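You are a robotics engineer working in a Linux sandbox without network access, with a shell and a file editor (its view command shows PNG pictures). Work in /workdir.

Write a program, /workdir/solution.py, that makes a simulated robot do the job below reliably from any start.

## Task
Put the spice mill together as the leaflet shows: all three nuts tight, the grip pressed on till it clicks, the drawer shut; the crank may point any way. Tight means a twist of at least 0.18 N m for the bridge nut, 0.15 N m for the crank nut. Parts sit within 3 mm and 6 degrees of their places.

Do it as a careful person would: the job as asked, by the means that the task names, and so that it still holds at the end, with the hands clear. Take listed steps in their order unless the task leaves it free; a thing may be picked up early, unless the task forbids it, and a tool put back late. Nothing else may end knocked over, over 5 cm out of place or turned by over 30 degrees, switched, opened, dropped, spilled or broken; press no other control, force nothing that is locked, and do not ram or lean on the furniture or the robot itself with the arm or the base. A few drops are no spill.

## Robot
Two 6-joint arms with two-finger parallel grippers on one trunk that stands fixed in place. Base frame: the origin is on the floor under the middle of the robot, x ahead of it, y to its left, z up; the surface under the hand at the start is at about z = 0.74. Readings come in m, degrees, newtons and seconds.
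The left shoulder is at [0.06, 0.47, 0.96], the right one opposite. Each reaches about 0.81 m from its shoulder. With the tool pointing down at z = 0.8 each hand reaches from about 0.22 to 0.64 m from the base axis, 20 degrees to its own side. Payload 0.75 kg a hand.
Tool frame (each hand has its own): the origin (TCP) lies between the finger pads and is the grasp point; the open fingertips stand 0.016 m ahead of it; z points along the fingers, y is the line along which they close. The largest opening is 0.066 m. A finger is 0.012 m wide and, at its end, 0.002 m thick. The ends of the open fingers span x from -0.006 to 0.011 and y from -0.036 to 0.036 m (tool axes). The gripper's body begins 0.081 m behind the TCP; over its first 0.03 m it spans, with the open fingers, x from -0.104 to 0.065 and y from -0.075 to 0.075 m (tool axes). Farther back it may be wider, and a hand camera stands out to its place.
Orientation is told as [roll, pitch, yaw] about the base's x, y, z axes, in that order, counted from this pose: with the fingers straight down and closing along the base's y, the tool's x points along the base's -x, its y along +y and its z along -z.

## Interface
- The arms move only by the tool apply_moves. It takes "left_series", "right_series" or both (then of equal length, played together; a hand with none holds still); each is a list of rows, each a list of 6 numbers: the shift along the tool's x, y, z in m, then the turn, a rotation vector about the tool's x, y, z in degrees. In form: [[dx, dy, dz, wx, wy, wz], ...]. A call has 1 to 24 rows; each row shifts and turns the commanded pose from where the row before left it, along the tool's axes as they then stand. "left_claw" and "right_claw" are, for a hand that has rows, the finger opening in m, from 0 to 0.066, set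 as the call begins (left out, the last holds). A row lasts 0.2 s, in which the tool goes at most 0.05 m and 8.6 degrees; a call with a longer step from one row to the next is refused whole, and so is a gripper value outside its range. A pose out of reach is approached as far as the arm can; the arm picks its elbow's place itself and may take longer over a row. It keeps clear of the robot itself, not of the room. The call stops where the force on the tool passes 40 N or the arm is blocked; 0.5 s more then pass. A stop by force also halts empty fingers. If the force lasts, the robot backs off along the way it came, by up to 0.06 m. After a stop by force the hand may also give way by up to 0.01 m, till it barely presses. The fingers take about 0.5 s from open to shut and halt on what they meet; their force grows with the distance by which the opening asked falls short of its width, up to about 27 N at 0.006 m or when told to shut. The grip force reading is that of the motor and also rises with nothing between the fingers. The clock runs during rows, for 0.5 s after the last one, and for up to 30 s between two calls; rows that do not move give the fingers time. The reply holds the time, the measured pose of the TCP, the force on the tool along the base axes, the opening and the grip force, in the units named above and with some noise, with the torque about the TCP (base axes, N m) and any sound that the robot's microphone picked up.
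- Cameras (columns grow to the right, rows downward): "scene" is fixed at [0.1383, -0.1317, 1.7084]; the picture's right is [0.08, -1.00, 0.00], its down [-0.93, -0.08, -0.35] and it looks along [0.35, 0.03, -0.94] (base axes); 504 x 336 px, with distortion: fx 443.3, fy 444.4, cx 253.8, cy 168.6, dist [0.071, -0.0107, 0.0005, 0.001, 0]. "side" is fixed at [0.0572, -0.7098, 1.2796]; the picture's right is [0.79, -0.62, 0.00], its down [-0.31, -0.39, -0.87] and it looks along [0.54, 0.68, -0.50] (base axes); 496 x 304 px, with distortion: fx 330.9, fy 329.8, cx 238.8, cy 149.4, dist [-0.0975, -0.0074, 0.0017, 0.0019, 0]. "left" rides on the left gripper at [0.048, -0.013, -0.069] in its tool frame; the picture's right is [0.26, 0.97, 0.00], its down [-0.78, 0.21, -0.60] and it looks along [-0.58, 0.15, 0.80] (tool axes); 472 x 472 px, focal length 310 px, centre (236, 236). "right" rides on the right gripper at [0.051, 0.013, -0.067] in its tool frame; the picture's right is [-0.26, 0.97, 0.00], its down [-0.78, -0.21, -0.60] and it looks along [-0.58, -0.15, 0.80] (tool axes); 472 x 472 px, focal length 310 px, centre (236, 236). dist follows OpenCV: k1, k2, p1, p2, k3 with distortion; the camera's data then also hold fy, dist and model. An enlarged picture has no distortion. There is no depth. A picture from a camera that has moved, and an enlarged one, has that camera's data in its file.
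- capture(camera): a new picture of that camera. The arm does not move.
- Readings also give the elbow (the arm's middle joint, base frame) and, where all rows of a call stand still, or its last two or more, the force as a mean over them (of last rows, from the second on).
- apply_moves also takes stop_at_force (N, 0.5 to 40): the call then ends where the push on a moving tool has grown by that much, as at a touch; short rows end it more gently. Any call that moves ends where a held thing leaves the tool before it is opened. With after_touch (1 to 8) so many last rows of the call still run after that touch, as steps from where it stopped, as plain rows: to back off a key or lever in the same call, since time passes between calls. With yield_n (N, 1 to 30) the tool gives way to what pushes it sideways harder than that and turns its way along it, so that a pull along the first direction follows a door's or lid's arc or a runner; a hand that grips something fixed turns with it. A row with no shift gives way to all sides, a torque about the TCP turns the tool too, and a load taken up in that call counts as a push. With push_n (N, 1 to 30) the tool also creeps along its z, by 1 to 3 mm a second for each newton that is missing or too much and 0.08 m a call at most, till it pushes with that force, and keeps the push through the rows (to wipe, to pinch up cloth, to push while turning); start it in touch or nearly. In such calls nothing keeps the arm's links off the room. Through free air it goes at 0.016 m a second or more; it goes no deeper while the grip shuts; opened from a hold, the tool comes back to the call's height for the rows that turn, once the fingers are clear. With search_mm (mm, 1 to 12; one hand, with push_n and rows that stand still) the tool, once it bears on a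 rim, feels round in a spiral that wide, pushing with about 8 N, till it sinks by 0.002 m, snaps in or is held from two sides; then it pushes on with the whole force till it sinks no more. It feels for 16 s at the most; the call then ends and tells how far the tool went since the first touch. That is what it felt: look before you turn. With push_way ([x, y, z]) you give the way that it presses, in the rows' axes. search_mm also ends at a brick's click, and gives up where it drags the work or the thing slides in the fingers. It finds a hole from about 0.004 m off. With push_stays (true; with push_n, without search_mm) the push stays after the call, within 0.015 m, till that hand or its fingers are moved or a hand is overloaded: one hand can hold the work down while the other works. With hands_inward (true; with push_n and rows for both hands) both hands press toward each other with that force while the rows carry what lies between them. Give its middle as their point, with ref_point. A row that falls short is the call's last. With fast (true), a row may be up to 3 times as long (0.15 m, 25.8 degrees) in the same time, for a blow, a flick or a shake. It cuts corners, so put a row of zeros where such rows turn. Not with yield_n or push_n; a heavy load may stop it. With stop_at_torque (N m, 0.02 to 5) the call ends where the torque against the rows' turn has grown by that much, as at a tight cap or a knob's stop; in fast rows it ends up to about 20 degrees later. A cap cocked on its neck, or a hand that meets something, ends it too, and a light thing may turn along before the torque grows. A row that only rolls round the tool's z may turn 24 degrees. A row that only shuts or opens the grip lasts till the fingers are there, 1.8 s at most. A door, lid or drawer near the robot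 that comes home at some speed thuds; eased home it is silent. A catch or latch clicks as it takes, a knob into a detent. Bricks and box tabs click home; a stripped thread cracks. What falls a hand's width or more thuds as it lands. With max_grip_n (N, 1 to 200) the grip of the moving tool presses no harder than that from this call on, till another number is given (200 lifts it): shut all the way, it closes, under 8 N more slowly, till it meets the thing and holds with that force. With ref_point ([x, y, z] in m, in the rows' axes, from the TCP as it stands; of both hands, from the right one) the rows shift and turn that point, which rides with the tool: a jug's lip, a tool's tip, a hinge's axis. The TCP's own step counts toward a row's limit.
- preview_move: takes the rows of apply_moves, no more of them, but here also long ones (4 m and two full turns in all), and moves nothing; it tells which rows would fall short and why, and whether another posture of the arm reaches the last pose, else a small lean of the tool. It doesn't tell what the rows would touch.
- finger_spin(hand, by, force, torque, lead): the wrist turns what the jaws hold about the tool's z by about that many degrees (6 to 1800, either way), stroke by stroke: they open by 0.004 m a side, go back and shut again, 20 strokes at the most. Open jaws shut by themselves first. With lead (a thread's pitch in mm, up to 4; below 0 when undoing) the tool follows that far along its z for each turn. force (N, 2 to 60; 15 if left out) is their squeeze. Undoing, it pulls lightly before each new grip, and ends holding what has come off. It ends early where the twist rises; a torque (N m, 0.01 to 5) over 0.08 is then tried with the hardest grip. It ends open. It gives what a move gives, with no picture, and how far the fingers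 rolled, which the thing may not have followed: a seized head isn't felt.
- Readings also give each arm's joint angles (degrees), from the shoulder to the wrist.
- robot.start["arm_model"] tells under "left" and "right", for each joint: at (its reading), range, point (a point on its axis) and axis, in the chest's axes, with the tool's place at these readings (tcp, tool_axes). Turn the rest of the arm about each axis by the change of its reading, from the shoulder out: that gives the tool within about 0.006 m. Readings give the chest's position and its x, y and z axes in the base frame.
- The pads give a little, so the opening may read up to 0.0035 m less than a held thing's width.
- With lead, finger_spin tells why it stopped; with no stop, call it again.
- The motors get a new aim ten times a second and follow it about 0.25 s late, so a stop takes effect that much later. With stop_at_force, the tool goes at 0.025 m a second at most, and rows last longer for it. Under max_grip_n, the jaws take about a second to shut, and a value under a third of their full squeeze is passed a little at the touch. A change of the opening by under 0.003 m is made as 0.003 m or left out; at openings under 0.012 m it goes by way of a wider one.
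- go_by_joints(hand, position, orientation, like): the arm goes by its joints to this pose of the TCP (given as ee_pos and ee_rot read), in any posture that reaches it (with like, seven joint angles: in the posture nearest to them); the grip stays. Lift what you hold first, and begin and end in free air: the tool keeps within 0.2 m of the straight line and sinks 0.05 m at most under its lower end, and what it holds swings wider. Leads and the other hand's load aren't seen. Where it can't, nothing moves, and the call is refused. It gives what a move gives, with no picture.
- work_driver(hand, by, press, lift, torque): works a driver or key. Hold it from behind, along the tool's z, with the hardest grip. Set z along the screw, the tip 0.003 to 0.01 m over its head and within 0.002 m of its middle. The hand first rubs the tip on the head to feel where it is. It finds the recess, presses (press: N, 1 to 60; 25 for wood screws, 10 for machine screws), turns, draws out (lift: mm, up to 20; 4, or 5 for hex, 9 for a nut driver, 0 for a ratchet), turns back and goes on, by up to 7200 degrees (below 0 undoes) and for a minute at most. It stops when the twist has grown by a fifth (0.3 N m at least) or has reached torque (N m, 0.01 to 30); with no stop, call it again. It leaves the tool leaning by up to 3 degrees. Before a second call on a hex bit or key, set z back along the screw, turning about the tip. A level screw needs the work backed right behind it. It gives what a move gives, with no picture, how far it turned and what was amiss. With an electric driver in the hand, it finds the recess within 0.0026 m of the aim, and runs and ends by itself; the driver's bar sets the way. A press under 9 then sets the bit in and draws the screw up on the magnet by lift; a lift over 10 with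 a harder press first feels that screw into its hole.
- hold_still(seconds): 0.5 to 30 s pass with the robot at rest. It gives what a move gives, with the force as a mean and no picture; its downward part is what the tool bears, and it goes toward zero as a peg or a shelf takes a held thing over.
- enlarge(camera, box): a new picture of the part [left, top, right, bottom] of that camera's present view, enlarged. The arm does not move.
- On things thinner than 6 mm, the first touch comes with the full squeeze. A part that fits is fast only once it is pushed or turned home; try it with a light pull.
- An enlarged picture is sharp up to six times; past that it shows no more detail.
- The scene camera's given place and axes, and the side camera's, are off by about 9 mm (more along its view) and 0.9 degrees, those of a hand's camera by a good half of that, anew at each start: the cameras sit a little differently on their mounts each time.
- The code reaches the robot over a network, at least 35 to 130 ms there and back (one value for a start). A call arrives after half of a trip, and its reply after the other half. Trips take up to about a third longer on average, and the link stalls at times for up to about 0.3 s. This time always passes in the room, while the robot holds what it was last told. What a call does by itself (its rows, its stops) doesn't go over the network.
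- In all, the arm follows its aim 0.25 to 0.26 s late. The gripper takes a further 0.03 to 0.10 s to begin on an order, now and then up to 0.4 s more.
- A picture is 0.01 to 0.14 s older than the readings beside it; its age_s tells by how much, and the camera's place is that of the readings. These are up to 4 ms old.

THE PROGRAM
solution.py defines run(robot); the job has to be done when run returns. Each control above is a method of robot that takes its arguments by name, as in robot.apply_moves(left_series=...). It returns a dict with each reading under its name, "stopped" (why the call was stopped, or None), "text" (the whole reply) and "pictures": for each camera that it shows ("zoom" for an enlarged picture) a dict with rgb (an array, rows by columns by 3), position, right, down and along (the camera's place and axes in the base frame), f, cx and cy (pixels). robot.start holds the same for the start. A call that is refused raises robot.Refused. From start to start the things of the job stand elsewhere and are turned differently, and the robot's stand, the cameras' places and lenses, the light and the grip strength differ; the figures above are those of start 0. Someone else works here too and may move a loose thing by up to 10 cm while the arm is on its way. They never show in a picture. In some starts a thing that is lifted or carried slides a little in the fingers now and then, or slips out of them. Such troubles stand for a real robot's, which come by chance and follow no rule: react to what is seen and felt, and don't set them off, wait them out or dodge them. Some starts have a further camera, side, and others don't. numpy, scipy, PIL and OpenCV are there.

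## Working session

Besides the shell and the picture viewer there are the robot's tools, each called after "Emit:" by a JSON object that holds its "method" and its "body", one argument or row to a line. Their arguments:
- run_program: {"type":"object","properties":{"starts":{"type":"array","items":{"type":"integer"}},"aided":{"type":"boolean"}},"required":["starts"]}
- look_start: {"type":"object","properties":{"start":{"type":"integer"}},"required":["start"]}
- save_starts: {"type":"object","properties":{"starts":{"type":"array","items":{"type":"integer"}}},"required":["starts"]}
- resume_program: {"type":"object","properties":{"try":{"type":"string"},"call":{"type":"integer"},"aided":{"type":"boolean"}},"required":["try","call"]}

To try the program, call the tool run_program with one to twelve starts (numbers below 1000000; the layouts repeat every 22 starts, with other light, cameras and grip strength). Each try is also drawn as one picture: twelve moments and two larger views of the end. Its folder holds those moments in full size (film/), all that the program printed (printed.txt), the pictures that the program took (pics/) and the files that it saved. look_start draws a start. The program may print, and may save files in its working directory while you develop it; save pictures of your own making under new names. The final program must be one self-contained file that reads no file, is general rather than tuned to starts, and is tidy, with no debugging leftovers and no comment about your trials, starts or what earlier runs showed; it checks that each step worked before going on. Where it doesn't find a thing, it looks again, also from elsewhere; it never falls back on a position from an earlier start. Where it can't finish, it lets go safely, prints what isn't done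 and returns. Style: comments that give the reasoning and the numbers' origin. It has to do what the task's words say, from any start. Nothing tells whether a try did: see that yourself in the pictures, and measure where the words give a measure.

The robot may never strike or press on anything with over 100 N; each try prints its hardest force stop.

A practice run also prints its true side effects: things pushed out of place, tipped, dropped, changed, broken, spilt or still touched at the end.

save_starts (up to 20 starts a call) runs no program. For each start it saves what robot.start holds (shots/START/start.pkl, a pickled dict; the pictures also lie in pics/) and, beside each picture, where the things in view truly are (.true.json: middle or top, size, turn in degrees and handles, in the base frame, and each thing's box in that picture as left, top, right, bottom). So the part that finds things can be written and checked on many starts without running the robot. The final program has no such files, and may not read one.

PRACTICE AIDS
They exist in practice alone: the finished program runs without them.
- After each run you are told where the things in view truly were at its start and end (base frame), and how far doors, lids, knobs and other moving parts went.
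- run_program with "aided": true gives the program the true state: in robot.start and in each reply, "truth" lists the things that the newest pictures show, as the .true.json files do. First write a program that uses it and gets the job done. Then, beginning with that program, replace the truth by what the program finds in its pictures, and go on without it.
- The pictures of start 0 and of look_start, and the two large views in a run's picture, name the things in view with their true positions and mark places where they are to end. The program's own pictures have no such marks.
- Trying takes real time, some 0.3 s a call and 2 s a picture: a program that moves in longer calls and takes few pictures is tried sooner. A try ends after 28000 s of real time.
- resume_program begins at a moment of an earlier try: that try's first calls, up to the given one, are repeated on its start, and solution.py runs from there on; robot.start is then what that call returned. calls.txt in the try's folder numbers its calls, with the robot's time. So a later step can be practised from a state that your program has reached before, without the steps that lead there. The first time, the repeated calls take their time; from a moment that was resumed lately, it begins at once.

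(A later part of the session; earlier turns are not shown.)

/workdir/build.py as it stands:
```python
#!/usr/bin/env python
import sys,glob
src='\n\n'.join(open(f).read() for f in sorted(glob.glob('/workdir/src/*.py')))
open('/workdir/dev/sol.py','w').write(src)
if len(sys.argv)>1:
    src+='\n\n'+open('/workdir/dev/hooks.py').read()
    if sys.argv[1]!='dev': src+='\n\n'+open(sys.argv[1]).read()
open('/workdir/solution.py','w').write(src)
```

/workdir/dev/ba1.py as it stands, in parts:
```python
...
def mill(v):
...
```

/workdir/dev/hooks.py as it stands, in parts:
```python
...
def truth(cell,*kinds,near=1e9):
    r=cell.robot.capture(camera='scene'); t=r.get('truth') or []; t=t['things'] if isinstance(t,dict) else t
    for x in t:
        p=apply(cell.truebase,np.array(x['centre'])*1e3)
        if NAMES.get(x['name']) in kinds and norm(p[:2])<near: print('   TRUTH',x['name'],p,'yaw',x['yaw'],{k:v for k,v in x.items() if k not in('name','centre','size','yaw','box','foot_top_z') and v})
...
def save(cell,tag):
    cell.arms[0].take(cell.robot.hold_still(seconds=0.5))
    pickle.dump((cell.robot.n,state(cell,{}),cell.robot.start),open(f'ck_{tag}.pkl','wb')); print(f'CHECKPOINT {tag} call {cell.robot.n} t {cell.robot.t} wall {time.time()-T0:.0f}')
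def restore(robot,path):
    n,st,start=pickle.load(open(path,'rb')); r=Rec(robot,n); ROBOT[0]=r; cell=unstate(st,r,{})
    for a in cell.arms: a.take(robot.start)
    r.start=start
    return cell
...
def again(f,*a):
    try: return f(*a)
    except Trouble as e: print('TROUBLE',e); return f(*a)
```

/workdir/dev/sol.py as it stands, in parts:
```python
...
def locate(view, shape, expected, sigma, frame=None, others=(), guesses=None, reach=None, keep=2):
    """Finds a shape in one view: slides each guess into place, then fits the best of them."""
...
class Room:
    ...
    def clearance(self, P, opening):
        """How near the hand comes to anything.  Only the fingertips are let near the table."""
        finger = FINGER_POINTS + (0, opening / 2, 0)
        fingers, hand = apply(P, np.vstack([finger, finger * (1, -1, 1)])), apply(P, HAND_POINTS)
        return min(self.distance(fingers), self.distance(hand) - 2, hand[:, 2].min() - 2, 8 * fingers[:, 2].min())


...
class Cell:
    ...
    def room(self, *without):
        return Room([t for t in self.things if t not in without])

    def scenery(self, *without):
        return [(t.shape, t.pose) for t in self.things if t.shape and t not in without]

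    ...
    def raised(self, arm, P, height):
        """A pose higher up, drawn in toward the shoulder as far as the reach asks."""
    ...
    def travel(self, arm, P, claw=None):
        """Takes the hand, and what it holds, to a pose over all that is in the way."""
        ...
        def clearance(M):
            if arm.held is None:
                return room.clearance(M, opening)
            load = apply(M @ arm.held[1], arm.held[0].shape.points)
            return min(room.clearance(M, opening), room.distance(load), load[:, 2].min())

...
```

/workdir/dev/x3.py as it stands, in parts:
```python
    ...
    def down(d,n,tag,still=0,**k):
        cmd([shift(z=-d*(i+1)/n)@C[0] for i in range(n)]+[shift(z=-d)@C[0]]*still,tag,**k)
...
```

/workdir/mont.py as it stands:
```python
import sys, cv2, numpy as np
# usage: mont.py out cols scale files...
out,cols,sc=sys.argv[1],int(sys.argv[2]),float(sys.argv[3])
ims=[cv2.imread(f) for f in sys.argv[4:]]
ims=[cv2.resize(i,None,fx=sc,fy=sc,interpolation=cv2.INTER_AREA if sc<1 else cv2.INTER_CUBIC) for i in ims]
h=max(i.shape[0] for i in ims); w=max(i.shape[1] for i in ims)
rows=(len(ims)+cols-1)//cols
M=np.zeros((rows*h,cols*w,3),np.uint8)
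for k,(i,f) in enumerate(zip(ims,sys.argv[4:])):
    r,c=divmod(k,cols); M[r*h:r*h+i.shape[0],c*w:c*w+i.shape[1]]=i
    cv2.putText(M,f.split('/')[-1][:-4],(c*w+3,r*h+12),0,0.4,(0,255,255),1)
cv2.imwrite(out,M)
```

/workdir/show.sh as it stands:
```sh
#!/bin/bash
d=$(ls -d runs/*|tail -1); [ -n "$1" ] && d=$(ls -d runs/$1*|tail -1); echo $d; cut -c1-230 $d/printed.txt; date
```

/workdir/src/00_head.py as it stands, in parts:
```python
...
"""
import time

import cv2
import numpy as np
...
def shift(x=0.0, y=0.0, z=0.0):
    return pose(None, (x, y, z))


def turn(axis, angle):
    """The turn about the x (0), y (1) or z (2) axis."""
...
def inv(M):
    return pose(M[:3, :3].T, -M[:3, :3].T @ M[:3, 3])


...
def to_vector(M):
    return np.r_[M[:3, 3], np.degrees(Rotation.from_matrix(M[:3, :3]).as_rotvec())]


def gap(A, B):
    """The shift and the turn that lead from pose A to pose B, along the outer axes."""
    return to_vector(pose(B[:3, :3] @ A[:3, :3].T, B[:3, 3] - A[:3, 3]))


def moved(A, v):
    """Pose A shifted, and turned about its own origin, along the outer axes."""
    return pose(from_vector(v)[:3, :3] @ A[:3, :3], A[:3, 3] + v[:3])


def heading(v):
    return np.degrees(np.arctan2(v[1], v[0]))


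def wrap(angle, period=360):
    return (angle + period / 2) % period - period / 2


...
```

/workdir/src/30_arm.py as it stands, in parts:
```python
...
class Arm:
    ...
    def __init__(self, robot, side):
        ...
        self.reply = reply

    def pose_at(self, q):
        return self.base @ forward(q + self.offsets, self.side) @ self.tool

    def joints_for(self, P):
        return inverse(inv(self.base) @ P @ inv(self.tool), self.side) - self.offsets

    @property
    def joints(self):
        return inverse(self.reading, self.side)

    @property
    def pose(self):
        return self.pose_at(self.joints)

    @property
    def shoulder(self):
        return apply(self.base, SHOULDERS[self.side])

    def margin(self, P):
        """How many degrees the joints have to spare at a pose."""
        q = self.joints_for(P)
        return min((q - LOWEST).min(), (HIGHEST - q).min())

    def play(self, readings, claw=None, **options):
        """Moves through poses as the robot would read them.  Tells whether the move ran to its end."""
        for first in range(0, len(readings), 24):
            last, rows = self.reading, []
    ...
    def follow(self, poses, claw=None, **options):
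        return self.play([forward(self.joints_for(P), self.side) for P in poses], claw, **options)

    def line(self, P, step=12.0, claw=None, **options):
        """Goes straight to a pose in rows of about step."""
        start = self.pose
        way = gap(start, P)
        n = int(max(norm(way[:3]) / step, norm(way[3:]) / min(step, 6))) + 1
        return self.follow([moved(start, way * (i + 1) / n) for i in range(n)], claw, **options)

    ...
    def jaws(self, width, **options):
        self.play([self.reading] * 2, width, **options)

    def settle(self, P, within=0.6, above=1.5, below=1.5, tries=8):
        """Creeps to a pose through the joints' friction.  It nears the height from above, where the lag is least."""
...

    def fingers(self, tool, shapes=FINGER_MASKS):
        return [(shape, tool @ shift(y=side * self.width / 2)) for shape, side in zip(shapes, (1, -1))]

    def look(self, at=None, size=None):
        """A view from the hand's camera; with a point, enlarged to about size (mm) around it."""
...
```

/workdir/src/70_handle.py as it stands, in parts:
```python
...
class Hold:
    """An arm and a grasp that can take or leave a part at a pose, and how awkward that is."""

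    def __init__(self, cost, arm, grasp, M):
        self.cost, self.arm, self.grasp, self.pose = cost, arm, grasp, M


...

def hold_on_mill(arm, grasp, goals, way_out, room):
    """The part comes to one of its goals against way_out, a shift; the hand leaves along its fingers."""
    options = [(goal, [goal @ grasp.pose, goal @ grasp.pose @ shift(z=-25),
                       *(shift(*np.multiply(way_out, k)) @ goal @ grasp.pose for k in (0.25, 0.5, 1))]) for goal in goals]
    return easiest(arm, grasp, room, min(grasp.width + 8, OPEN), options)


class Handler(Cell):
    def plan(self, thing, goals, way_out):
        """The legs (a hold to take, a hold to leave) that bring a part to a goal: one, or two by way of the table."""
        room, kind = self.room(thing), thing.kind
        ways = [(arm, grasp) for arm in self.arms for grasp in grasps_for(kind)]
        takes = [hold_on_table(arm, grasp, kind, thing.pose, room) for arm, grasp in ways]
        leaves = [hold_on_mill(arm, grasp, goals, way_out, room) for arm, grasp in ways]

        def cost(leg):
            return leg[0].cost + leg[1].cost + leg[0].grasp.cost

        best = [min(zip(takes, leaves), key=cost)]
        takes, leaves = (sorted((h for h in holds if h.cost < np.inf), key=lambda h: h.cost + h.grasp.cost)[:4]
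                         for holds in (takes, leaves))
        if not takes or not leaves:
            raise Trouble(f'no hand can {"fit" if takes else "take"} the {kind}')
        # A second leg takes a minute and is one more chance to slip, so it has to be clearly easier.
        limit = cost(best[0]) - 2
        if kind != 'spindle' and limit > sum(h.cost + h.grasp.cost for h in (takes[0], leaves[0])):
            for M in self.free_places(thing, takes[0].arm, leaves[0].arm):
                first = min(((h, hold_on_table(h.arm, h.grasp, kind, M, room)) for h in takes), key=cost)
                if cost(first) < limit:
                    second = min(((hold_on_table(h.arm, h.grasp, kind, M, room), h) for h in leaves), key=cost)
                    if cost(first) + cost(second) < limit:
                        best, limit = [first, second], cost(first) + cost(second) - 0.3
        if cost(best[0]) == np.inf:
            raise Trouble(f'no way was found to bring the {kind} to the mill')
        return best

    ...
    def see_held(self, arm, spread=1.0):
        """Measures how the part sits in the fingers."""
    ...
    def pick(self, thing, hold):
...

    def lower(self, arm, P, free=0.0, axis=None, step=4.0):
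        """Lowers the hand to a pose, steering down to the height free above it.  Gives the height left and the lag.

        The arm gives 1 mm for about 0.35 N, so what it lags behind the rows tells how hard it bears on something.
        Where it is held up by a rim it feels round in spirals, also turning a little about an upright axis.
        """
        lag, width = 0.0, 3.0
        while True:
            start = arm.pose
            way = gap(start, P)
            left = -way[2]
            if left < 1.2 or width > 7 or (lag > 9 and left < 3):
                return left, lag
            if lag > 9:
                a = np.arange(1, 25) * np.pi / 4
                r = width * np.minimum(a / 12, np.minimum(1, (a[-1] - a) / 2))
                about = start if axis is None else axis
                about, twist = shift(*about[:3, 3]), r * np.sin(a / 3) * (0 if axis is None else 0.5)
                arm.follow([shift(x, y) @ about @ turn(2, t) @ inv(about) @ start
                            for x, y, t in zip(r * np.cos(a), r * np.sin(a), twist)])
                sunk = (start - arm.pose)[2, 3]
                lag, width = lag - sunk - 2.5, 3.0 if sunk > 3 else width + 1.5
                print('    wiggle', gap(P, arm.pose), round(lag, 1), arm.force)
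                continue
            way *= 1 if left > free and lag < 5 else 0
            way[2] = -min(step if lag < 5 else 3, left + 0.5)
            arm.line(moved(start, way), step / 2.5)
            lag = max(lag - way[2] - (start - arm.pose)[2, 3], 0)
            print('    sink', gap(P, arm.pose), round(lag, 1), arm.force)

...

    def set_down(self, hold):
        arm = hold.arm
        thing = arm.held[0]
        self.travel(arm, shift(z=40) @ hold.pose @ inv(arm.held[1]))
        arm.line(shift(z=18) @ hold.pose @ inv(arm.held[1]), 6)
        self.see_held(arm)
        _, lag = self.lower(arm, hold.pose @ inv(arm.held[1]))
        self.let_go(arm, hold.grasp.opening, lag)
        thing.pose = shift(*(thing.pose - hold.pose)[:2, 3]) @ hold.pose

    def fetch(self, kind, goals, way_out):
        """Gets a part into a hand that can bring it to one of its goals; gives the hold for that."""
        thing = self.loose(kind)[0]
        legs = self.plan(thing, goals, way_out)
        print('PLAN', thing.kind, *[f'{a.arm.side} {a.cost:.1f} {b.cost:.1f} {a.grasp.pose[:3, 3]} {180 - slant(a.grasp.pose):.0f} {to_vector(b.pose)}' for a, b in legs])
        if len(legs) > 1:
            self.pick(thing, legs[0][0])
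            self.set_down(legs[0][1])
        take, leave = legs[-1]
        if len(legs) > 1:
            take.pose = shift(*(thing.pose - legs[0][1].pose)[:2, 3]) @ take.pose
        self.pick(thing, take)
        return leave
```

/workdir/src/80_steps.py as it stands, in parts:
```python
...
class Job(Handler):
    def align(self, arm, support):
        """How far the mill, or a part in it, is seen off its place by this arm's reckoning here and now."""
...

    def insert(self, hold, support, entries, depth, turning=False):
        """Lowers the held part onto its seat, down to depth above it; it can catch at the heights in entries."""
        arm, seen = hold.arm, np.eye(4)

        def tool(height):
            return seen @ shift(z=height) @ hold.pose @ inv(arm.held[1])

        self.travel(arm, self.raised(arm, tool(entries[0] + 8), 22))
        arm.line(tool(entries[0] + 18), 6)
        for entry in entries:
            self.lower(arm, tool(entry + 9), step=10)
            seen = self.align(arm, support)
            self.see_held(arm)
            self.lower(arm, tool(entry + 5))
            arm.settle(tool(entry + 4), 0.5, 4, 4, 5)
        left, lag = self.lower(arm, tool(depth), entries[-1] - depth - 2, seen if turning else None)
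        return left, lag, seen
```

Emit:
{"method": "resume_program", "body": {
  "try": "022_start9",
  "call": 557,
  "aided": true
}}

```text
start 9: the program ran to its end; ended at 890 s after 110 calls; force stops 0; side effects: mill bridge is still touched; picture: runs/023_start9/film.png
truly, at the start (base frame, m): spice drawer middle [0.352, 0.106, 0.756], turned 100.0 degrees; burr spindle middle [0.499, 0.277, 0.805], turned -103.0 degrees; ring burr middle [0.298, 0.246, 0.753], turned -163.0 degrees; copper hopper middle [0.479, 0.4, 0.757], turned -138.0 degrees; mill bridge middle [0.352, -0.193, 0.747], turned 40.0 degrees; mill crank middle [0.503, -0.181, 0.752], turned 138.0 degrees; bridge nut middle [0.427, -0.095, 0.748], turned -69.0 degrees; bridge nut middle [0.268, -0.071, 0.748], turned 22.0 degrees; crank nut middle [0.507, -0.082, 0.749], turned -9.0 degrees; crank grip middle [0.291, 0.023, 0.752], turned -125.0 degrees; spindle block middle [0.499, 0.277, 0.749], turned -103.0 degrees
truly, at the end (base frame, m): spice drawer middle [0.352, 0.106, 0.756], turned 100.0 degrees; burr spindle middle [0.537, 0.08, 0.846], turned -124.0 degrees; ring burr middle [0.536, 0.08, 0.811], turned -57.0 degrees; copper hopper middle [0.536, 0.08, 0.831], turned 160.0 degrees; mill bridge middle [0.538, 0.08, 0.858], turned 90.0 degrees; mill crank middle [0.503, -0.181, 0.752], turned 138.0 degrees; bridge nut middle [0.537, 0.128, 0.869], turned 59.0 degrees; bridge nut middle [0.268, -0.071, 0.748], turned 22.0 degrees; crank nut middle [0.507, -0.082, 0.749], turned -9.0 degrees; crank grip middle [0.291, 0.023, 0.752], turned -125.0 degrees; spindle block middle [0.492, 0.279, 0.749], turned -103.0 degrees; leaflet middle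 [0.777, 0.001, 0.873], turned -74.0 degrees; cacao vial middle [0.527, -0.62, 0.784], turned -69.0 degrees
5
   TRUTH bridge nut [  0.23  47.67 130.  ] yaw 179.0 {}
['taken']
CHECKPOINT tight2 call 626 t 824.8 wall 229
back [ 1.6   1.02 -1.92 -0.06  0.02  0.69] [-2.   1.3  2.7]
   see 628 nut 0.87 n300 d [-0.77 -0.27  0.02  0.15  0.1   0.  ]
Z 0.5 0.5231492236467687
settled 8 [-0.79 -1.08  1.78] 837
   ! 637 {'stopped': 'stopped in row 12 (left hand): the torque grew by the amount asked; the commanded pose is now the measured one', 'stopped in row 12 (left hand)': 'the torque grew by the amount asked; the commanded pose is now the measured one'}
turned 58 [ 2.69 -2.62  1.87] [-2.2  1.1  5.3] [ 0.08  0.09 -0.09] w 24.3
   TRUTH bridge nut [  0.23  47.67 129.  ] yaw 142.0 {}
['taken']
CHECKPOINT tight3 call 639 t 842.4 wall 245
back [-1.27  2.03 -1.58 -0.23  0.09  0.42] [-0.9  0.9  2.1]
   see 641 nut 0.85 n305 d [-1.   -0.22  0.01  0.16  0.15  0.  ]
Z 0.34 0.3544238634535759
settled 2 [ 0.5   0.55 -1.45] 848
turned 120 [-0.3  -3.46 -1.46] [-5.   2.4  0.8] [-0.03 -0.03  0.11] w 24.5
   TRUTH bridge nut [  0.23  47.67 129.  ] yaw 100.0 {}
back [-1.36 -1.78 -1.18  0.44  0.08 -0.95] [-3.2  2.7  4.3]
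   see 647 nut 0.87 n301 d [-0.8  -0.16  0.47  0.1   0.16  0.  ]
Z 0.01 0.48492685272893254
settled 8 [ 2.6   8.11 -1.1 ] 866
   ! 656 {'stopped': 'stopped in row 19 (left hand): the held thing left the tool; the commanded pose is now the measured one', 'stopped in row 19 (left hand)': 'the held thing left the tool; the commanded pose is now the measured one'}
turned 120 [ -1.75 -19.96   6.26] [ 4.6 -2.3  4.2] [ 0.08  0.06 -0.03] w 0.0
   TRUTH bridge nut [  0.23  47.67 129.  ] yaw 89.0 {}
['taken']
CHECKPOINT tight4 call 658 t 874.4 wall 276
back [-1.91  1.38 -0.82  0.51  0.24  0.35] [-3.3  2.6  1.2]
   see 660 nut 0.85 n305 d [-1.07 -0.08  0.2   0.21  0.14  0.  ]
Z 0 0.20651528909742467
settled 1 [ 1.06 -0.28 -0.41] 879
   ! 662 {'stopped': 'stopped in row 19 (left hand): the held thing left the tool; the commanded pose is now the measured one', 'stopped in row 19 (left hand)': 'the held thing left the tool; the commanded pose is now the measured one'}
turned 121 [-10.79 -19.23   2.74] [ 2.7 -1.6  1.7] [ 0.    0.05 -0.01] w 0.0
   TRUTH bridge nut [  0.23  47.67 129.  ] yaw 58.0 {}
['taken']
CHECKPOINT tight5 call 664 t 886.3 wall 287
back [-0.43  0.45 -0.78 -0.16 -0.    0.26] [-1.6  2.1  1.4]
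   see 666 nut 0.82 n303 d [-0.67 -0.29  0.09  0.15  0.14  0.  ]
Z 0 0.09297258717671752
settled 0 [ 0.06  0.16 -0.36] 890
   TRUTH bridge nut [  0.23  47.67 129.  ] yaw 59.0 {}
```

```bash
cd /workdir && ./show.sh | head -75
```

```text
runs/023_start9
turned 120 [ 1.07 -0.84  0.03] [-4.7  3.2  0.3] [-0.06  0.02  0.02] w 24.3
back [-1.86 -0.79  2.73  0.1   0.01 -0.61] [-1.7  2.1  0.9]
settled 1 [-0.78 -0.97  0.81] 719
turned 119 [ 0.91 -0.68  0.96] [-2.3  1.9  0.1] [-0.07 -0.13  0.04] w 24.3
back [0.1  2.73 0.57 0.11 0.54 0.16] [-2.9  2.3  1.4]
settled 8 [ 0.95 -1.49  1.02] 734
turned 118 [1.21 0.22 4.26] [  1.3  -1.2 -12.7] [-0.09 -0.11  0.  ] w 24.3
back [-2.08 -2.12 13.34 -0.63 -0.57 -0.43] [-1.7  2.7  0.5]
settled 3 [ 0.81 -0.73  1.77] 744
turned 118 [ 0.57 -1.15  1.63] [-0.2 -1.8  0.7] [-0.16 -0.05 -0.01] w 24.1
back [-0.08  2.01 -3.6   0.71  0.53 -0.04] [-3.5  3.3  6.8]
   see 578 nut 0.86 n300 d [-0.71 -0.16 -0.23  0.14  0.19  0.  ]
Z 1.95 1.7228984745200364
settled 6 [-1.1   0.56  0.92] 758
turned 119 [1.28 0.82 2.37] [-0.3 -1.4 -5.6] [ 0.01 -0.17  0.06] w 24.3
back [ 1.49 -2.5   7.67 -0.62 -0.26  0.07] [-1.7  1.3 -0.7]
settled 3 [-0.54  1.19  0.33] 768
turned 119 [1.61 0.42 0.5 ] [-5.4  1.7  1.5] [-0.15 -0.19  0.06] w 24.3
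back [-2.47 -5.84 -3.35 -0.17 -0.7   0.07] [-3.7  1.2  7.8]
settled 8 [-0.86 -0.01 -1.63] 785
turned 119 [ 1.3   0.8  -0.26] [-2.9  1.  -6.7] [-0.1  -0.06  0.05] w 24.3
back [ 1.8   1.2   6.61 -0.79 -0.31  0.03] [-2.6  2.1  1. ]
settled 2 [0.39 0.1  0.39] 794
turned 119 [-0.15 -3.04  0.4 ] [-3.9  2.6  0. ] [-0.04 -0.01  0.21] w 24.9
back [ 1.64  1.29 -2.47  0.19 -0.68 -1.1 ] [-5.5  3.   8.8]
   see 606 nut 0.89 n302 d [-0.85 -0.24 -0.26  0.14  0.18  0.  ]
Z 0.63 0.3791570167862517
settled 5 [-0.35 -1.18 -1.24] 806
   ! 612 {'stopped': 'stopped in row 8 (left hand): the torque grew by the amount asked; the commanded pose is now the measured one', 'stopped in row 8 (left hand)': 'the torque grew by the amount asked; the commanded pose is now 
turned 22 [ 1.1   0.08 -1.32] [ 4.3 -1.9  0.2] [-0.09 -0.07 -0.16] w 24.3
   TRUTH bridge nut [  0.23  47.67 130.  ] yaw -155.0 {}
['taken']
CHECKPOINT tight1 call 614 t 809.4 wall 215
back [ 1.99  2.86 -2.26  0.28  0.58  1.43] [-4.5  3.4  6.6]
   see 616 nut 0.87 n301 d [-0.89 -0.21 -0.04  0.15  0.16  0.  ]
Z 0.57 0.5348941394946678
settled 7 [-0.4  -1.23  2.2 ] 821
   ! 624 {'stopped': 'stopped in row 7 (left hand): the torque grew by the amount asked; the commanded pose is now the measured one', 'stopped in row 7 (left hand)': 'the torque grew by the amount asked; the commanded pose is now 
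turned 24 [ 0.93 -0.05  2.36] [ 2.5 -1.6 -0.6] [ 0.12 -0.17 -0.02] w 24.5
   TRUTH bridge nut [  0.23  47.67 130.  ] yaw 179.0 {}
['taken']
CHECKPOINT tight2 call 626 t 824.8 wall 229
back [ 1.6   1.02 -1.92 -0.06  0.02  0.69] [-2.   1.3  2.7]
   see 628 nut 0.87 n300 d [-0.77 -0.27  0.02  0.15  0.1   0.  ]
Z 0.5 0.5231492236467687
settled 8 [-0.79 -1.08  1.78] 837
   ! 637 {'stopped': 'stopped in row 12 (left hand): the torque grew by the amount asked; the commanded pose is now the measured one', 'stopped in row 12 (left hand)': 'the torque grew by the amount asked; the commanded pose is no
turned 58 [ 2.69 -2.62  1.87] [-2.2  1.1  5.3] [ 0.08  0.09 -0.09] w 24.3
   TRUTH bridge nut [  0.23  47.67 129.  ] yaw 142.0 {}
['taken']
CHECKPOINT tight3 call 639 t 842.4 wall 245
back [-1.27  2.03 -1.58 -0.23  0.09  0.42] [-0.9  0.9  2.1]
   see 641 nut 0.85 n305 d [-1.   -0.22  0.01  0.16  0.15  0.  ]
Z 0.34 0.3544238634535759
settled 2 [ 0.5   0.55 -1.45] 848
turned 120 [-0.3  -3.46 -1.46] [-5.   2.4  0.8] [-0.03 -0.03  0.11] w 24.5
   TRUTH bridge nut [  0.23  47.67 129.  ] yaw 100.0 {}
back [-1.36 -1.78 -1.18  0.44  0.08 -0.95] [-3.2  2.7  4.3]
   see 647 nut 0.87 n301 d [-0.8  -0.16  0.47  0.1   0.16  0.  ]
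Z 0.01 0.48492685272893254
settled 8 [ 2.6   8.11 -1.1 ] 866
   ! 656 {'stopped': 'stopped in row 19 (left hand): the held thing left the tool; the commanded pose is now the measured one', 'stopped in row 19 (left hand)': 'the held thing left the tool; the commanded pose is now the measured
turned 120 [ -1.75 -19.96   6.26] [ 4.6 -2.3  4.2] [ 0.08  0.06 -0.03] w 0.0
   TRUTH bridge nut [  0.23  47.67 129.  ] yaw 89.0 {}
['taken']
CHECKPOINT tight4 call 658 t 874.4 wall 276
back [-1.91  1.38 -0.82  0.51  0.24  0.35] [-3.3  2.6  1.2]
   see 660 nut 0.85 n305 d [-1.07 -0.08  0.2   0.21  0.14  0.  ]
Z 0 0.20651528909742467
settled 1 [ 1.06 -0.28 -0.41] 879
   ! 662 {'stopped': 'stopped in row 19 (left hand): the held thing left the tool; the commanded pose is now the measured one', 'stopped in row 19 (left hand)': 'the held thing left the tool; the commanded pose is now the measured
turned 121 [-10.79 -19.23   2.74] [ 2.7 -1.6  1.7] [ 0.    0.05 -0.01] w 0.0
   TRUTH bridge nut [  0.23  47.67 129.  ] yaw 58.0 {}
['taken']
```

```bash
cd /workdir && ls runs/023_start9/film | head -20; python mont.py /tmp/m.png 3 0.5 runs/023_start9/d0578_nut.jpg runs/023_start9/d0606_nut.jpg runs/023_start9/d0616_nut.jpg runs/023_start9/d0641_nut.jpg runs/023_start9/d0647_nut.jpg runs/023_start9/d0666_nut.jpg
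```

```text
00_513s.png
01_542s.png
02_605s.png
03_638s.png
04_709s.png
05_747s.png
06_808s.png
07_824s.png
08_854s.png
09_873s.png
10_890s.png
11_890s.png
```

View /tmp/m.png

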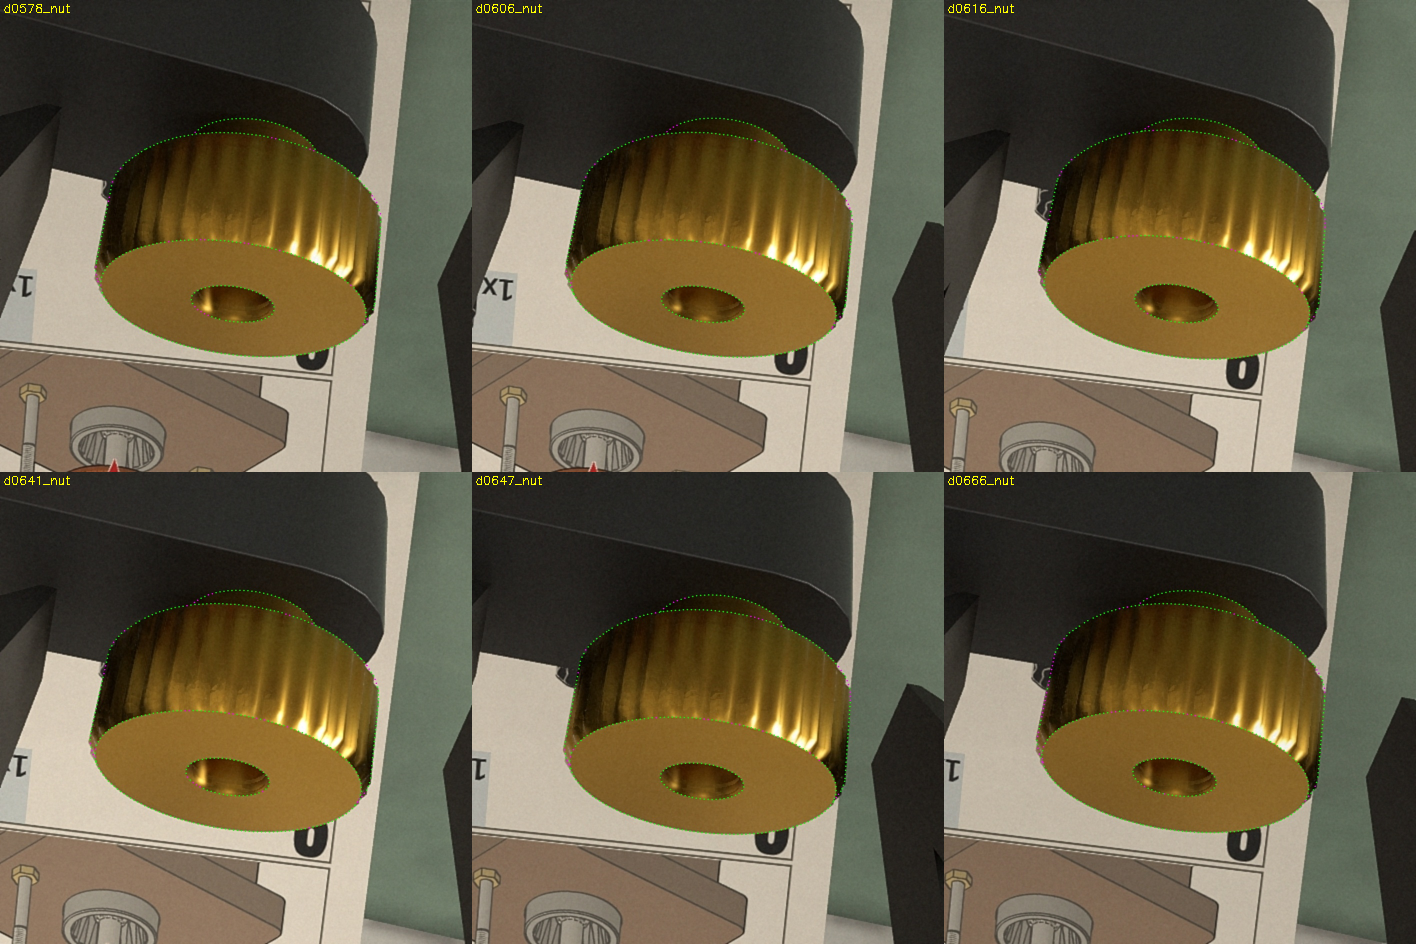

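```bash
cd /workdir && python - <<'EOF'
from PIL import Image
im=Image.open('runs/023_start9/film.png'); print(im.size); w,h=im.size
im.crop((0,int(h*0.55),w,h)).save('/tmp/m.png')
EOF
```

```text
(1280, 1000)
```

View /tmp/m.png

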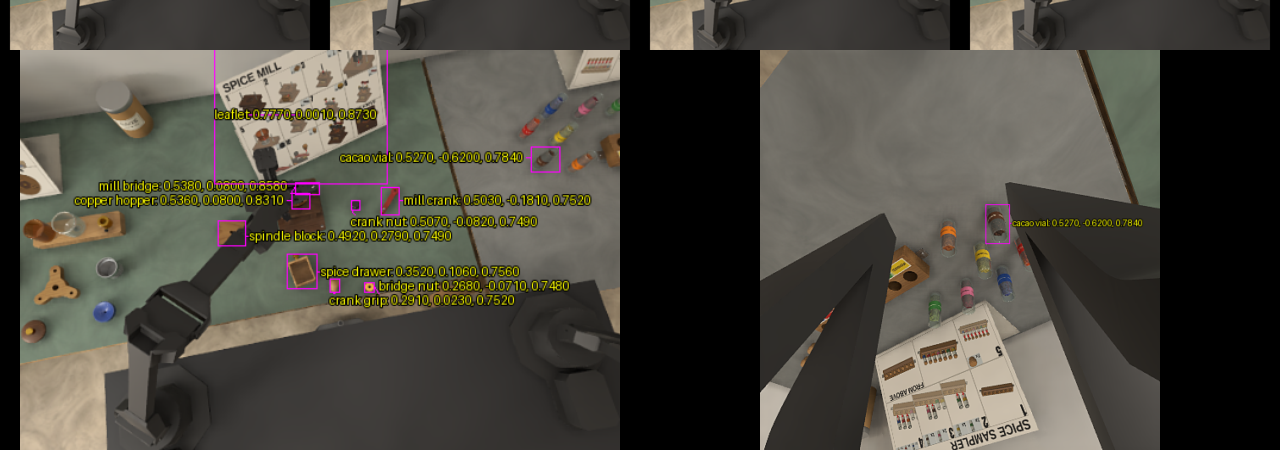

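```bash
cd /workdir && python - <<'EOF'
p='src/30_arm.py'; s=open(p).read()
s=s.replace("""    def fingers(self, tool""","""    @property
    def bearing(self):
        \"\"\"Whether the hand presses down on something: in free air the joints' friction reads as 3 N at most.\"\"\"
        return self.force[2] > 5

    def ease(self):
        \"\"\"Takes the downward push off, so that the hand doesn't drop when it lets go.  It gives 1 mm for up to 1.3 N.\"\"\"
        for _ in range(5):
            if self.force[2] < 3:
                break
            self.line(shift(z=self.force[2] - 1) @ self.pose, 6)

    def fingers(self, tool""")
open(p,'w').write(s)

p='src/70_handle.py'; s=open(p).read()
s=s.replace("""    def __init__(self, cost, arm, grasp, M):
        self.cost, self.arm, self.grasp, self.pose = cost, arm, grasp, M
""","""    def __init__(self, cost, arm, grasp, M, stroke=0):
        self.cost, self.arm, self.grasp, self.pose, self.stroke = cost, arm, grasp, M, stroke
""")
s=s.replace("""def hold_on_mill(arm, grasp, goals, way_out, room):""","""def hold_on_mill(goals, way_out, arm, grasp, room):""")
s=s.replace("""class Handler(Cell):
    def plan(self, thing, goals, way_out):
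        \"\"\"The legs (a hold to take, a hold to leave) that bring a part to a goal: one, or two by way of the table.\"\"\"
""","""# A nut on its thread is held this much nearer the fingertips than it is carried, which keeps them 6 mm off its seat.
SHALLOW = shift(z=-4.5)


def hold_for_turning(seat, arm, grasp, room):
    \"\"\"The longest stroke about a nut's axis, up to 144 degrees; the pose is the nut's where the stroke begins.\"\"\"
    def free(angle):
        path = [seat @ turn(2, angle) @ shift(z=height) @ grasp.pose @ SHALLOW for height in (0, 10, 22)]
        return all(arm.margin(P) > 0 for P in path) and all(room.clearance(P, grasp.opening) > 3.5 for P in path)

    angles = heading(seat[:3, 3] - arm.shoulder) + np.arange(-120, 121, 6)
    angles = np.array([a for a in angles if free(a)])
    run = max(np.split(angles, np.flatnonzero(np.diff(angles) > 7) + 1), key=len)
    stroke = min(6 * (len(run) - 1), 144)
    if stroke < 36:
        return Hold(np.inf, arm, grasp, None)
    return Hold(200 / stroke - 1, arm, grasp, seat @ turn(2, run.mean() + stroke / 2), stroke)


class Handler(Cell):
    def plan(self, thing, leave):
        \"\"\"The legs (a hold to take, a hold to leave) that bring a part to the mill: one, or two by way of the table.

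        leave(arm, grasp, room) gives the hold at the mill.
        \"\"\"
""")
s=s.replace("""        leaves = [hold_on_mill(arm, grasp, goals, way_out, room) for arm, grasp in ways]""","""        leaves = [leave(arm, grasp, room) for arm, grasp in ways]""")
a=s.index("    def lower(self"); b=s.index("    def set_down")
s=s[:a]+'''    def lower(self, arm, P, slack=3.0, free=0.0, axis=None, step=4.0):
        """Lowers the hand to a pose, or till it bears on something within slack of it.  Gives the height left.

        It steers down to the height free above the pose.  Where a rim holds it up, it feels round in ever wider
        spirals, also turning a little about an upright axis.
        """
        lag, width = 0.0, 2.5
        while True:
            start = arm.pose
            way = gap(start, P)
            left, stuck = -way[2], arm.bearing or lag > 30
            if left < 1.2 or width > 7 or (stuck and left < slack):
                return left
            if stuck:
                a = np.arange(1, 25) * np.pi / 4
                r = width * np.minimum(a / 12, np.minimum(1, (a[-1] - a) / 2))
                about = start if axis is None else axis
                about, twist = shift(*about[:3, 3]), r * np.sin(a / 3) * (0 if axis is None else 0.5)
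                arm.follow([shift(x, y) @ about @ turn(2, t) @ inv(about) @ start
                            for x, y, t in zip(r * np.cos(a), r * np.sin(a), twist)])
                sunk = (start - arm.pose)[2, 3]
                lag, width = lag - sunk, 2.5 if sunk > 3 else width + 1.5
                print('    wiggle', gap(P, arm.pose), round(lag, 1), arm.force)
                continue
            # Steering a part that is caught would only wind the arm up.
            way *= 1 if left > free and lag < 5 else 0
            way[2] = -min(step if lag < 5 else 3, left + 0.5)
            arm.line(moved(start, way), step / 2.5)
            lag = max(lag - way[2] - (start - arm.pose)[2, 3], 0)
            print('    sink', gap(P, arm.pose), round(lag, 1), arm.force)

    def let_go(self, arm, opening):
        thing, held = arm.held
        arm.ease()
        thing.pose, arm.held = arm.pose @ held, None
        arm.jaws(opening)
        arm.line(shift(z=12) @ arm.pose @ shift(z=-45), 6)

'''+s[b:]
s=s.replace("""        _, lag = self.lower(arm, hold.pose @ inv(arm.held[1]))
        self.let_go(arm, hold.grasp.opening, lag)""","""        self.lower(arm, hold.pose @ inv(arm.held[1]))
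        self.let_go(arm, hold.grasp.opening)""")
s=s.replace("def fetch(self, kind, goals, way_out):","def fetch(self, kind, leave):").replace("legs = self.plan(thing, goals, way_out)","legs = self.plan(thing, leave)")
s=s.replace("""that can bring it to one of its goals; gives""","""that can bring it to the mill; gives""")
s=s.replace("""        take, leave = legs[-1]
""","""        take, hold = legs[-1]
""").replace("""        self.pick(thing, take)
        return leave""","""        self.pick(thing, take)
        return hold""")
open(p,'w').write(s)
p='src/00_head.py'; s=open(p).read()
s=s.replace("import time\n","import time\nfrom functools import partial\n")
open(p,'w').write(s)

p='src/80_steps.py'; s=open(p).read()
a=s.index("    def insert(")
s=s[:a]+'''    def insert(self, hold, support, entries, depth, slack=3.0, turning=False):
        """Lowers the held part onto its seat, down to depth above it; it can catch at the heights in entries."""
        arm = hold.arm
        self.seen = np.eye(4)

        def tool(height):
            return self.seen @ shift(z=height) @ hold.pose @ inv(arm.held[1])

        self.travel(arm, self.raised(arm, tool(entries[0] + 8), 22))
        arm.line(tool(entries[0] + 18), 6)
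        for entry in entries:
            self.lower(arm, tool(entry + 9), step=10)
            self.seen = self.align(arm, support)
            self.see_held(arm)
            self.lower(arm, tool(entry + 5))
            arm.settle(tool(entry + 4), 0.5, 4, 4, 5)
        return self.lower(arm, tool(depth), slack, entries[-1] - depth - 2, self.seen if turning else None)

    def stroke(self, hold, torque, fast):
        """Shuts the fingers on a nut and turns it down.  Gives the angle, and whether the twist rose to torque."""
        arm, axis = hold.arm, self.seen @ hold.pose
        start = arm.pose
        angles = np.linspace(0, hold.stroke, int(hold.stroke / (15 if fast else 7.5)) + 2)[1:]
        # Three rows stand still while the fingers shut.
        arm.follow([start] * 3 + [axis @ turn(2, -a) @ inv(axis) @ start for a in angles], 0, fast=fast, stop_at_torque=torque)
        print('   stroke', gap(start, arm.pose)[5].round(), arm.force, arm.torque, round(arm.width, 1))
        return -gap(start, arm.pose)[5], 'torque' in (arm.reply['stopped'] or '')

    def swing_back(self, hold, height):
        """Opens the fingers and takes them back to where a stroke begins, on a nut at a height above its seat."""
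        arm, axis = hold.arm, self.seen @ hold.pose
        arm.ease()
        arm.held = None

        def tool(angle, lift):
            return axis @ turn(2, angle) @ shift(z=height + lift) @ hold.grasp.pose @ SHALLOW

        angle = heading((inv(axis) @ arm.pose)[:2, 1]) - 90
        # The shoulder's friction can let the hand sag by 15 mm on the way, so it goes back that much higher.
        path = [tool(wrap(a), 14) for a in np.linspace(wrap(angle + 90) - 90, 0, int(hold.stroke / 15) + 2)]
        arm.follow([arm.pose] * 3 + path + [tool(0, lift) for lift in (8, 3, 0)], hold.grasp.opening, fast=True)
        print('   back', gap(tool(0, 0), arm.pose), arm.force)
        arm.settle(tool(0, 0), 2.5, 3, 3)
'''
open(p,'w').write(s)
EOF
cat > dev/x8.py <<'EOF'
def run(robot):
    c=restore(robot,'/workdir/runs/023_start9/ck_tight1.pkl'); arm=c.hold.arm
    nut=[t for t in c.things if t.kind=='nut' and t.pose[2,3]>100][0]; nut.loose=False; nut.pose=shift(0,48,122)
    arm.jaws(42); arm.line(shift(z=12)@arm.pose@shift(z=-45),6); truth(c,'nut','bridge',near=90)
    seat=shift(0,-48,122)
    hold=again(c.fetch,'nut',partial(hold_for_turning,seat)); arm=hold.arm; nut=arm.held[0]; print('stroke',hold.stroke)
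    left=c.insert(hold,c.mill,(8,),3,4.5); print('LEFT',left)
    c.see_held(arm); print('part at',to_vector(inv(c.seen)@arm.pose@arm.held[1])); truth(c,'nut',near=90); c.hold=hold
    save(c,'nut_on')
    z=6.5; a,t=c.stroke(hold,0.15,False); P=arm.pose
    arm.line(shift(z=25)@P,4); print('PULL',gap(P,arm.pose),arm.force); truth(c,'nut',near=90); arm.line(shift(z=-25)@arm.pose,4); print(gap(P,arm.pose),arm.force)
    for k in range(30):
        z-=a/360; c.swing_back(hold,max(z,0))
        if k%5==0 or t:
            nut.pose=c.seen@seat@shift(z=z); view=arm.look(nut.middle,45); f=locate(view,nut.shape,nut.pose,(.7,.7,1,1,1,.1),others=c.scenery(nut)); print('Z',round(z,2),(inv(c.seen@seat)@f.pose)[2,3],c.robot.t)
        if t: break
        a,t=c.stroke(hold,0.12,True)
    nut.pose=seat; nut.loose=False
    save(c,'snug'); truth(c,'nut','bridge',near=90); axis=c.seen@seat
    arm.jaws(0)
    for k in range(14):
        arm.line(axis@turn(2,-8)@inv(axis)@arm.pose,3); print(k,heading(arm.pose[:2,1]).round(),arm.force,arm.torque,arm.width); truth(c,'nut',near=90)
    truth(c,'bridge')
EOF
./build.py dev/x8.py
```

```text
(no output)
```

Emit:
{"method": "resume_program", "body": {
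  "try": "023_start9",
  "call": 614,
  "aided": true
}}

```text
start 9: the program ran to its end; ended at 972 s after 102 calls; force stops 0; side effects: none; picture: runs/024_start9/film.png
truly, at the start (base frame, m): spice drawer middle [0.352, 0.106, 0.756], turned 100.0 degrees; burr spindle middle [0.499, 0.277, 0.805], turned -103.0 degrees; ring burr middle [0.298, 0.246, 0.753], turned -163.0 degrees; copper hopper middle [0.479, 0.4, 0.757], turned -138.0 degrees; mill bridge middle [0.352, -0.193, 0.747], turned 40.0 degrees; mill crank middle [0.503, -0.181, 0.752], turned 138.0 degrees; bridge nut middle [0.427, -0.095, 0.748], turned -69.0 degrees; bridge nut middle [0.268, -0.071, 0.748], turned 22.0 degrees; crank nut middle [0.507, -0.082, 0.749], turned -9.0 degrees; crank grip middle [0.291, 0.023, 0.752], turned -125.0 degrees; spindle block middle [0.499, 0.277, 0.749], turned -103.0 degrees
truly, at the end (base frame, m): spice drawer middle [0.352, 0.106, 0.756], turned 100.0 degrees; burr spindle middle [0.537, 0.08, 0.846], turned -123.0 degrees; ring burr middle [0.536, 0.08, 0.811], turned -57.0 degrees; copper hopper middle [0.536, 0.081, 0.831], turned 160.0 degrees; mill bridge middle [0.537, 0.081, 0.856], turned 90.0 degrees; mill crank middle [0.503, -0.181, 0.752], turned 138.0 degrees; bridge nut middle [0.537, 0.128, 0.87], turned -156.0 degrees; bridge nut middle [0.268, -0.071, 0.748], turned 22.0 degrees; crank nut middle [0.507, -0.082, 0.749], turned -9.0 degrees; crank grip middle [0.291, 0.023, 0.752], turned -125.0 degrees; leaflet middle [0.777, 0.001, 0.873], turned -74.0 degrees; spindle block middle [0.492, 0.279, 0.749], turned -103.0 degrees; drip dish middle [0.337, 0.64, 0.748], turned -90.0 degrees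; steel infuser middle [0.447, 0.61, 0.763], turned -90.0 degrees
roke -77.0 [-2.7 -3.9 -0.4] [0.03 0.04 0.01] 0.0
   back [ 4.09 -2.5   0.58 -0.2  -0.28 -0.29] [-4.6 -2.7  0.4]
   stroke -78.0 [-2.4 -5.5  0.4] [0.04 0.03 0.06] 0.0
   back [ 2.04 -0.38  2.69  0.3  -0.34 -0.27] [0.9 0.5 0.6]
   stroke -77.0 [-2.9 -3.6  0.3] [0.02 0.02 0.  ] 0.0
   back [ 4.16 -2.31  1.5  -0.51 -0.28 -0.69] [0.1 0.7 1.3]
   ! 678 {'stopped': 'stopped in row 5 (right hand): the torque grew by the amount asked; the commanded pose is now the measured one', 'stopped in row 5 (right hand)': 'the torque grew by the amount asked; the commanded pose is now the measured one'}
   stroke -7.0 [-1.   0.2  0.3] [-0.06 -0.05 -0.2 ] 5.3
   back [ 1.33  1.8   9.73  0.63 -0.98  0.7 ] [ 0.9 -0.2  1.3]
   see 684 nut 0.17 n288 d [ 3.63 -0.43  1.67 -0.85  0.08 -0.  ]
Z 5.62 7.293452748861284 951.7
CHECKPOINT snug call 685 t 952.9 wall 148
   TRUTH mill bridge [  0.23   0.67 116.  ] yaw 90.0 {'tilt': 2}
   TRUTH bridge nut [  0.23  47.67 130.  ] yaw -156.0 {}
0 171.0 [2.1 1.  1.8] [-0.03  0.09  0.04] 0.0
   TRUTH bridge nut [  0.23  47.67 130.  ] yaw -156.0 {}
1 163.0 [1.9 0.6 1.7] [-0.04  0.09  0.07] 0.0
   TRUTH bridge nut [  0.23  47.67 130.  ] yaw -156.0 {}
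2 155.0 [3.  1.1 1.8] [-0.07  0.05  0.05] 0.0
   TRUTH bridge nut [  0.23  47.67 130.  ] yaw -156.0 {}
3 146.0 [3.1 3.6 0.5] [-0.04  0.04 -0.01] 0.0
   TRUTH bridge nut [  0.23  47.67 130.  ] yaw -156.0 {}
4 138.0 [2.9 1.9 1.3] [-0.05  0.07 -0.01] 0.0
   TRUTH bridge nut [  0.23  47.67 130.  ] yaw -156.0 {}
5 130.0 [-0.6 -0.3 -2.4] [ 0.11 -0.01  0.02] 0.0
   TRUTH bridge nut [  0.23  47.67 130.  ] yaw -156.0 {}
6 122.0 [-2.2 -3.1 -0.7] [ 0.06 -0.02  0.01] 0.0
   TRUTH bridge nut [  0.23  47.67 130.  ] yaw -156.0 {}
7 114.0 [-2.1 -2.9  0.1] [-0.01  0.01  0.01] 0.0
   TRUTH bridge nut [  0.23  47.67 130.  ] yaw -156.0 {}
8 106.0 [-2.5 -4.2  0.5] [ 0.02 -0.01  0.04] 0.0
   TRUTH bridge nut [  0.23  47.67 130.  ] yaw -156.0 {}
9 99.0 [-3.2 -3.9  1. ] [0.06 0.02 0.03] 0.0
   TRUTH bridge nut [  0.23  47.67 130.  ] yaw -156.0 {}
10 91.0 [-1.  -1.9 -0.1] [ 0.   -0.06  0.01] 0.0
   TRUTH bridge nut [  0.23  47.67 130.  ] yaw -156.0 {}
11 84.0 [ 0.8 -0.1  1.1] [ 0.02 -0.03  0.06] 0.0
   TRUTH bridge nut [  0.23  47.67 130.  ] yaw -156.0 {}
12 75.0 [ 1.8  2.7 -1.3] [-0.03  0.03 -0.01] 0.0
   TRUTH bridge nut [  0.23  47.67 130.  ] yaw -156.0 {}
13 68.0 [-0.5 -0.5  0. ] [ 0.08 -0.02  0.08] 0.0
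   TRUTH bridge nut [  0.23  47.67 130.  ] yaw -156.0 {}
   TRUTH mill bridge [  0.23   0.67 116.  ] yaw 90.0 {'tilt': 2}
```

```bash
cd /workdir && ./show.sh | grep -v "47.67 130" | cut -c1-150 | head -95
```

```text
runs/024_start9
   TRUTH mill bridge [  1.23   0.67 116.  ] yaw 90.0 {'tilt': 2}
PLAN nut right 0.6 1.6 [-6.36  0.   17.36] 45 [  0.   -48.   122.     0.     0.    88.31]
   ! 619 {'right hand out of reach, approached as far as the arm can': "row 24 (row 24: the arm would meet the robot's body; short by 0.012 m and 1.0 
   ! 620 {'right hand out of reach, approached as far as the arm can': "row 1 (row 1: the arm would meet the robot's body; short by 0.012 m and 1.0 de
   see 621 nut 0.83 n295 d [-0.83  0.96 -0.09 -0.   -0.44  0.  ]
   ! 622 {'right hand out of reach, approached as far as the arm can': "row 1 (row 1: the arm would meet the robot's body; short by 0.008 m and 1.0 de
   see 623 nut 0.81 n431 d [ 0.06  0.03 -0.01  0.05 -0.03 -0.  ]
   ! 632 {'right hand out of reach, approached as far as the arm can': "row 1 (row 1: the arm would meet the robot's body; short by 0.003 m and 0.0 de
before [-8.62  5.84 31.04 -0.66  0.79 -0.03]
width 0.0 [-8.52  6.02 31.23 -0.72  0.71  0.07]
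   see 645 nut 0.02 n444 d [ 1.16  0.06  0.01 -0.01 -1.46 -0.22]
stroke 78
   see 650 mill 0.91 n59 d [ 0.25  0.63 -1.4   0.02 -0.01  0.17]
   see 651 nut 0.07 n380 d [ 0.2  -1.58 -5.27 -0.99 -0.56  0.07]
    sink [ 0.28  0.37  8.36  0.49 -0.21 -0.16] 5.9 [-1.  -0.1  0.3]
    sink [ 0.28  0.67 10.16  0.6  -0.35  0.01] 10.7 [-0.4 -0.1 -0.4]
    sink [ 1.21  0.87  9.46  0.72 -0.7   0.05] 13.0 [3.6 2.1 0. ]
    sink [ 0.97  0.6   4.56  0.72 -0.63  0.  ] 11.1 [3.2 2.4 0.1]
    sink [ 1.78  0.79  4.36  0.82 -0.76 -0.04] 13.9 [3.4 2.3 0.6]
    sink [ 0.82  0.41 -0.24  0.61 -0.56 -0.04] 12.3 [-0.4 -0.6 -0.2]
LEFT -0.23897428697372902
   see 660 nut 0.08 n460 d [-1.19 -0.06 -1.17  1.47  2.16 -0.71]
part at [  0.93 -46.77 123.79   2.86  -0.5   87.5 ]
CHECKPOINT nut_on call 662 t 907.9 wall 124
   stroke -78.0 [-1.  -2.2 -0.2] [-0.02  0.   -0.02] 0.0
PULL [ 0.58 -0.2  19.08 -0.49 -0.03  0.06] [-0.4 -1.5 -0.8]
[ 1.51  1.61  4.88  0.4  -0.41 -0.1 ] [0.2 1.2 0.9]
   back [ 1.46 -1.87  0.46 -0.1  -0.35 -0.28] [0.  1.3 1.7]
   see 668 nut 0.10 n295 d [ 0.23  0.27  1.07  0.54 -0.92  0.  ]
Z 6.28 7.3519512194726815 919.0
   stroke -77.0 [-2.7 -3.9 -0.4] [0.03 0.04 0.01] 0.0
   back [ 4.09 -2.5   0.58 -0.2  -0.28 -0.29] [-4.6 -2.7  0.4]
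   stroke -78.0 [-2.4 -5.5  0.4] [0.04 0.03 0.06] 0.0
   back [ 2.04 -0.38  2.69  0.3  -0.34 -0.27] [0.9 0.5 0.6]
   stroke -77.0 [-2.9 -3.6  0.3] [0.02 0.02 0.  ] 0.0
   back [ 4.16 -2.31  1.5  -0.51 -0.28 -0.69] [0.1 0.7 1.3]
   ! 678 {'stopped': 'stopped in row 5 (right hand): the torque grew by the amount asked; the commanded pose is now the measured one', 'stopped in row
   stroke -7.0 [-1.   0.2  0.3] [-0.06 -0.05 -0.2 ] 5.3
   back [ 1.33  1.8   9.73  0.63 -0.98  0.7 ] [ 0.9 -0.2  1.3]
   see 684 nut 0.17 n288 d [ 3.63 -0.43  1.67 -0.85  0.08 -0.  ]
Z 5.62 7.293452748861284 951.7
CHECKPOINT snug call 685 t 952.9 wall 148
   TRUTH mill bridge [  0.23   0.67 116.  ] yaw 90.0 {'tilt': 2}
0 171.0 [2.1 1.  1.8] [-0.03  0.09  0.04] 0.0
1 163.0 [1.9 0.6 1.7] [-0.04  0.09  0.07] 0.0
2 155.0 [3.  1.1 1.8] [-0.07  0.05  0.05] 0.0
3 146.0 [3.1 3.6 0.5] [-0.04  0.04 -0.01] 0.0
4 138.0 [2.9 1.9 1.3] [-0.05  0.07 -0.01] 0.0
5 130.0 [-0.6 -0.3 -2.4] [ 0.11 -0.01  0.02] 0.0
6 122.0 [-2.2 -3.1 -0.7] [ 0.06 -0.02  0.01] 0.0
7 114.0 [-2.1 -2.9  0.1] [-0.01  0.01  0.01] 0.0
8 106.0 [-2.5 -4.2  0.5] [ 0.02 -0.01  0.04] 0.0
9 99.0 [-3.2 -3.9  1. ] [0.06 0.02 0.03] 0.0
10 91.0 [-1.  -1.9 -0.1] [ 0.   -0.06  0.01] 0.0
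11 84.0 [ 0.8 -0.1  1.1] [ 0.02 -0.03  0.06] 0.0
12 75.0 [ 1.8  2.7 -1.3] [-0.03  0.03 -0.01] 0.0
13 68.0 [-0.5 -0.5  0. ] [ 0.08 -0.02  0.08] 0.0
   TRUTH mill bridge [  0.23   0.67 116.  ] yaw 90.0 {'tilt': 2}
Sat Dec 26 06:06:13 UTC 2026
```

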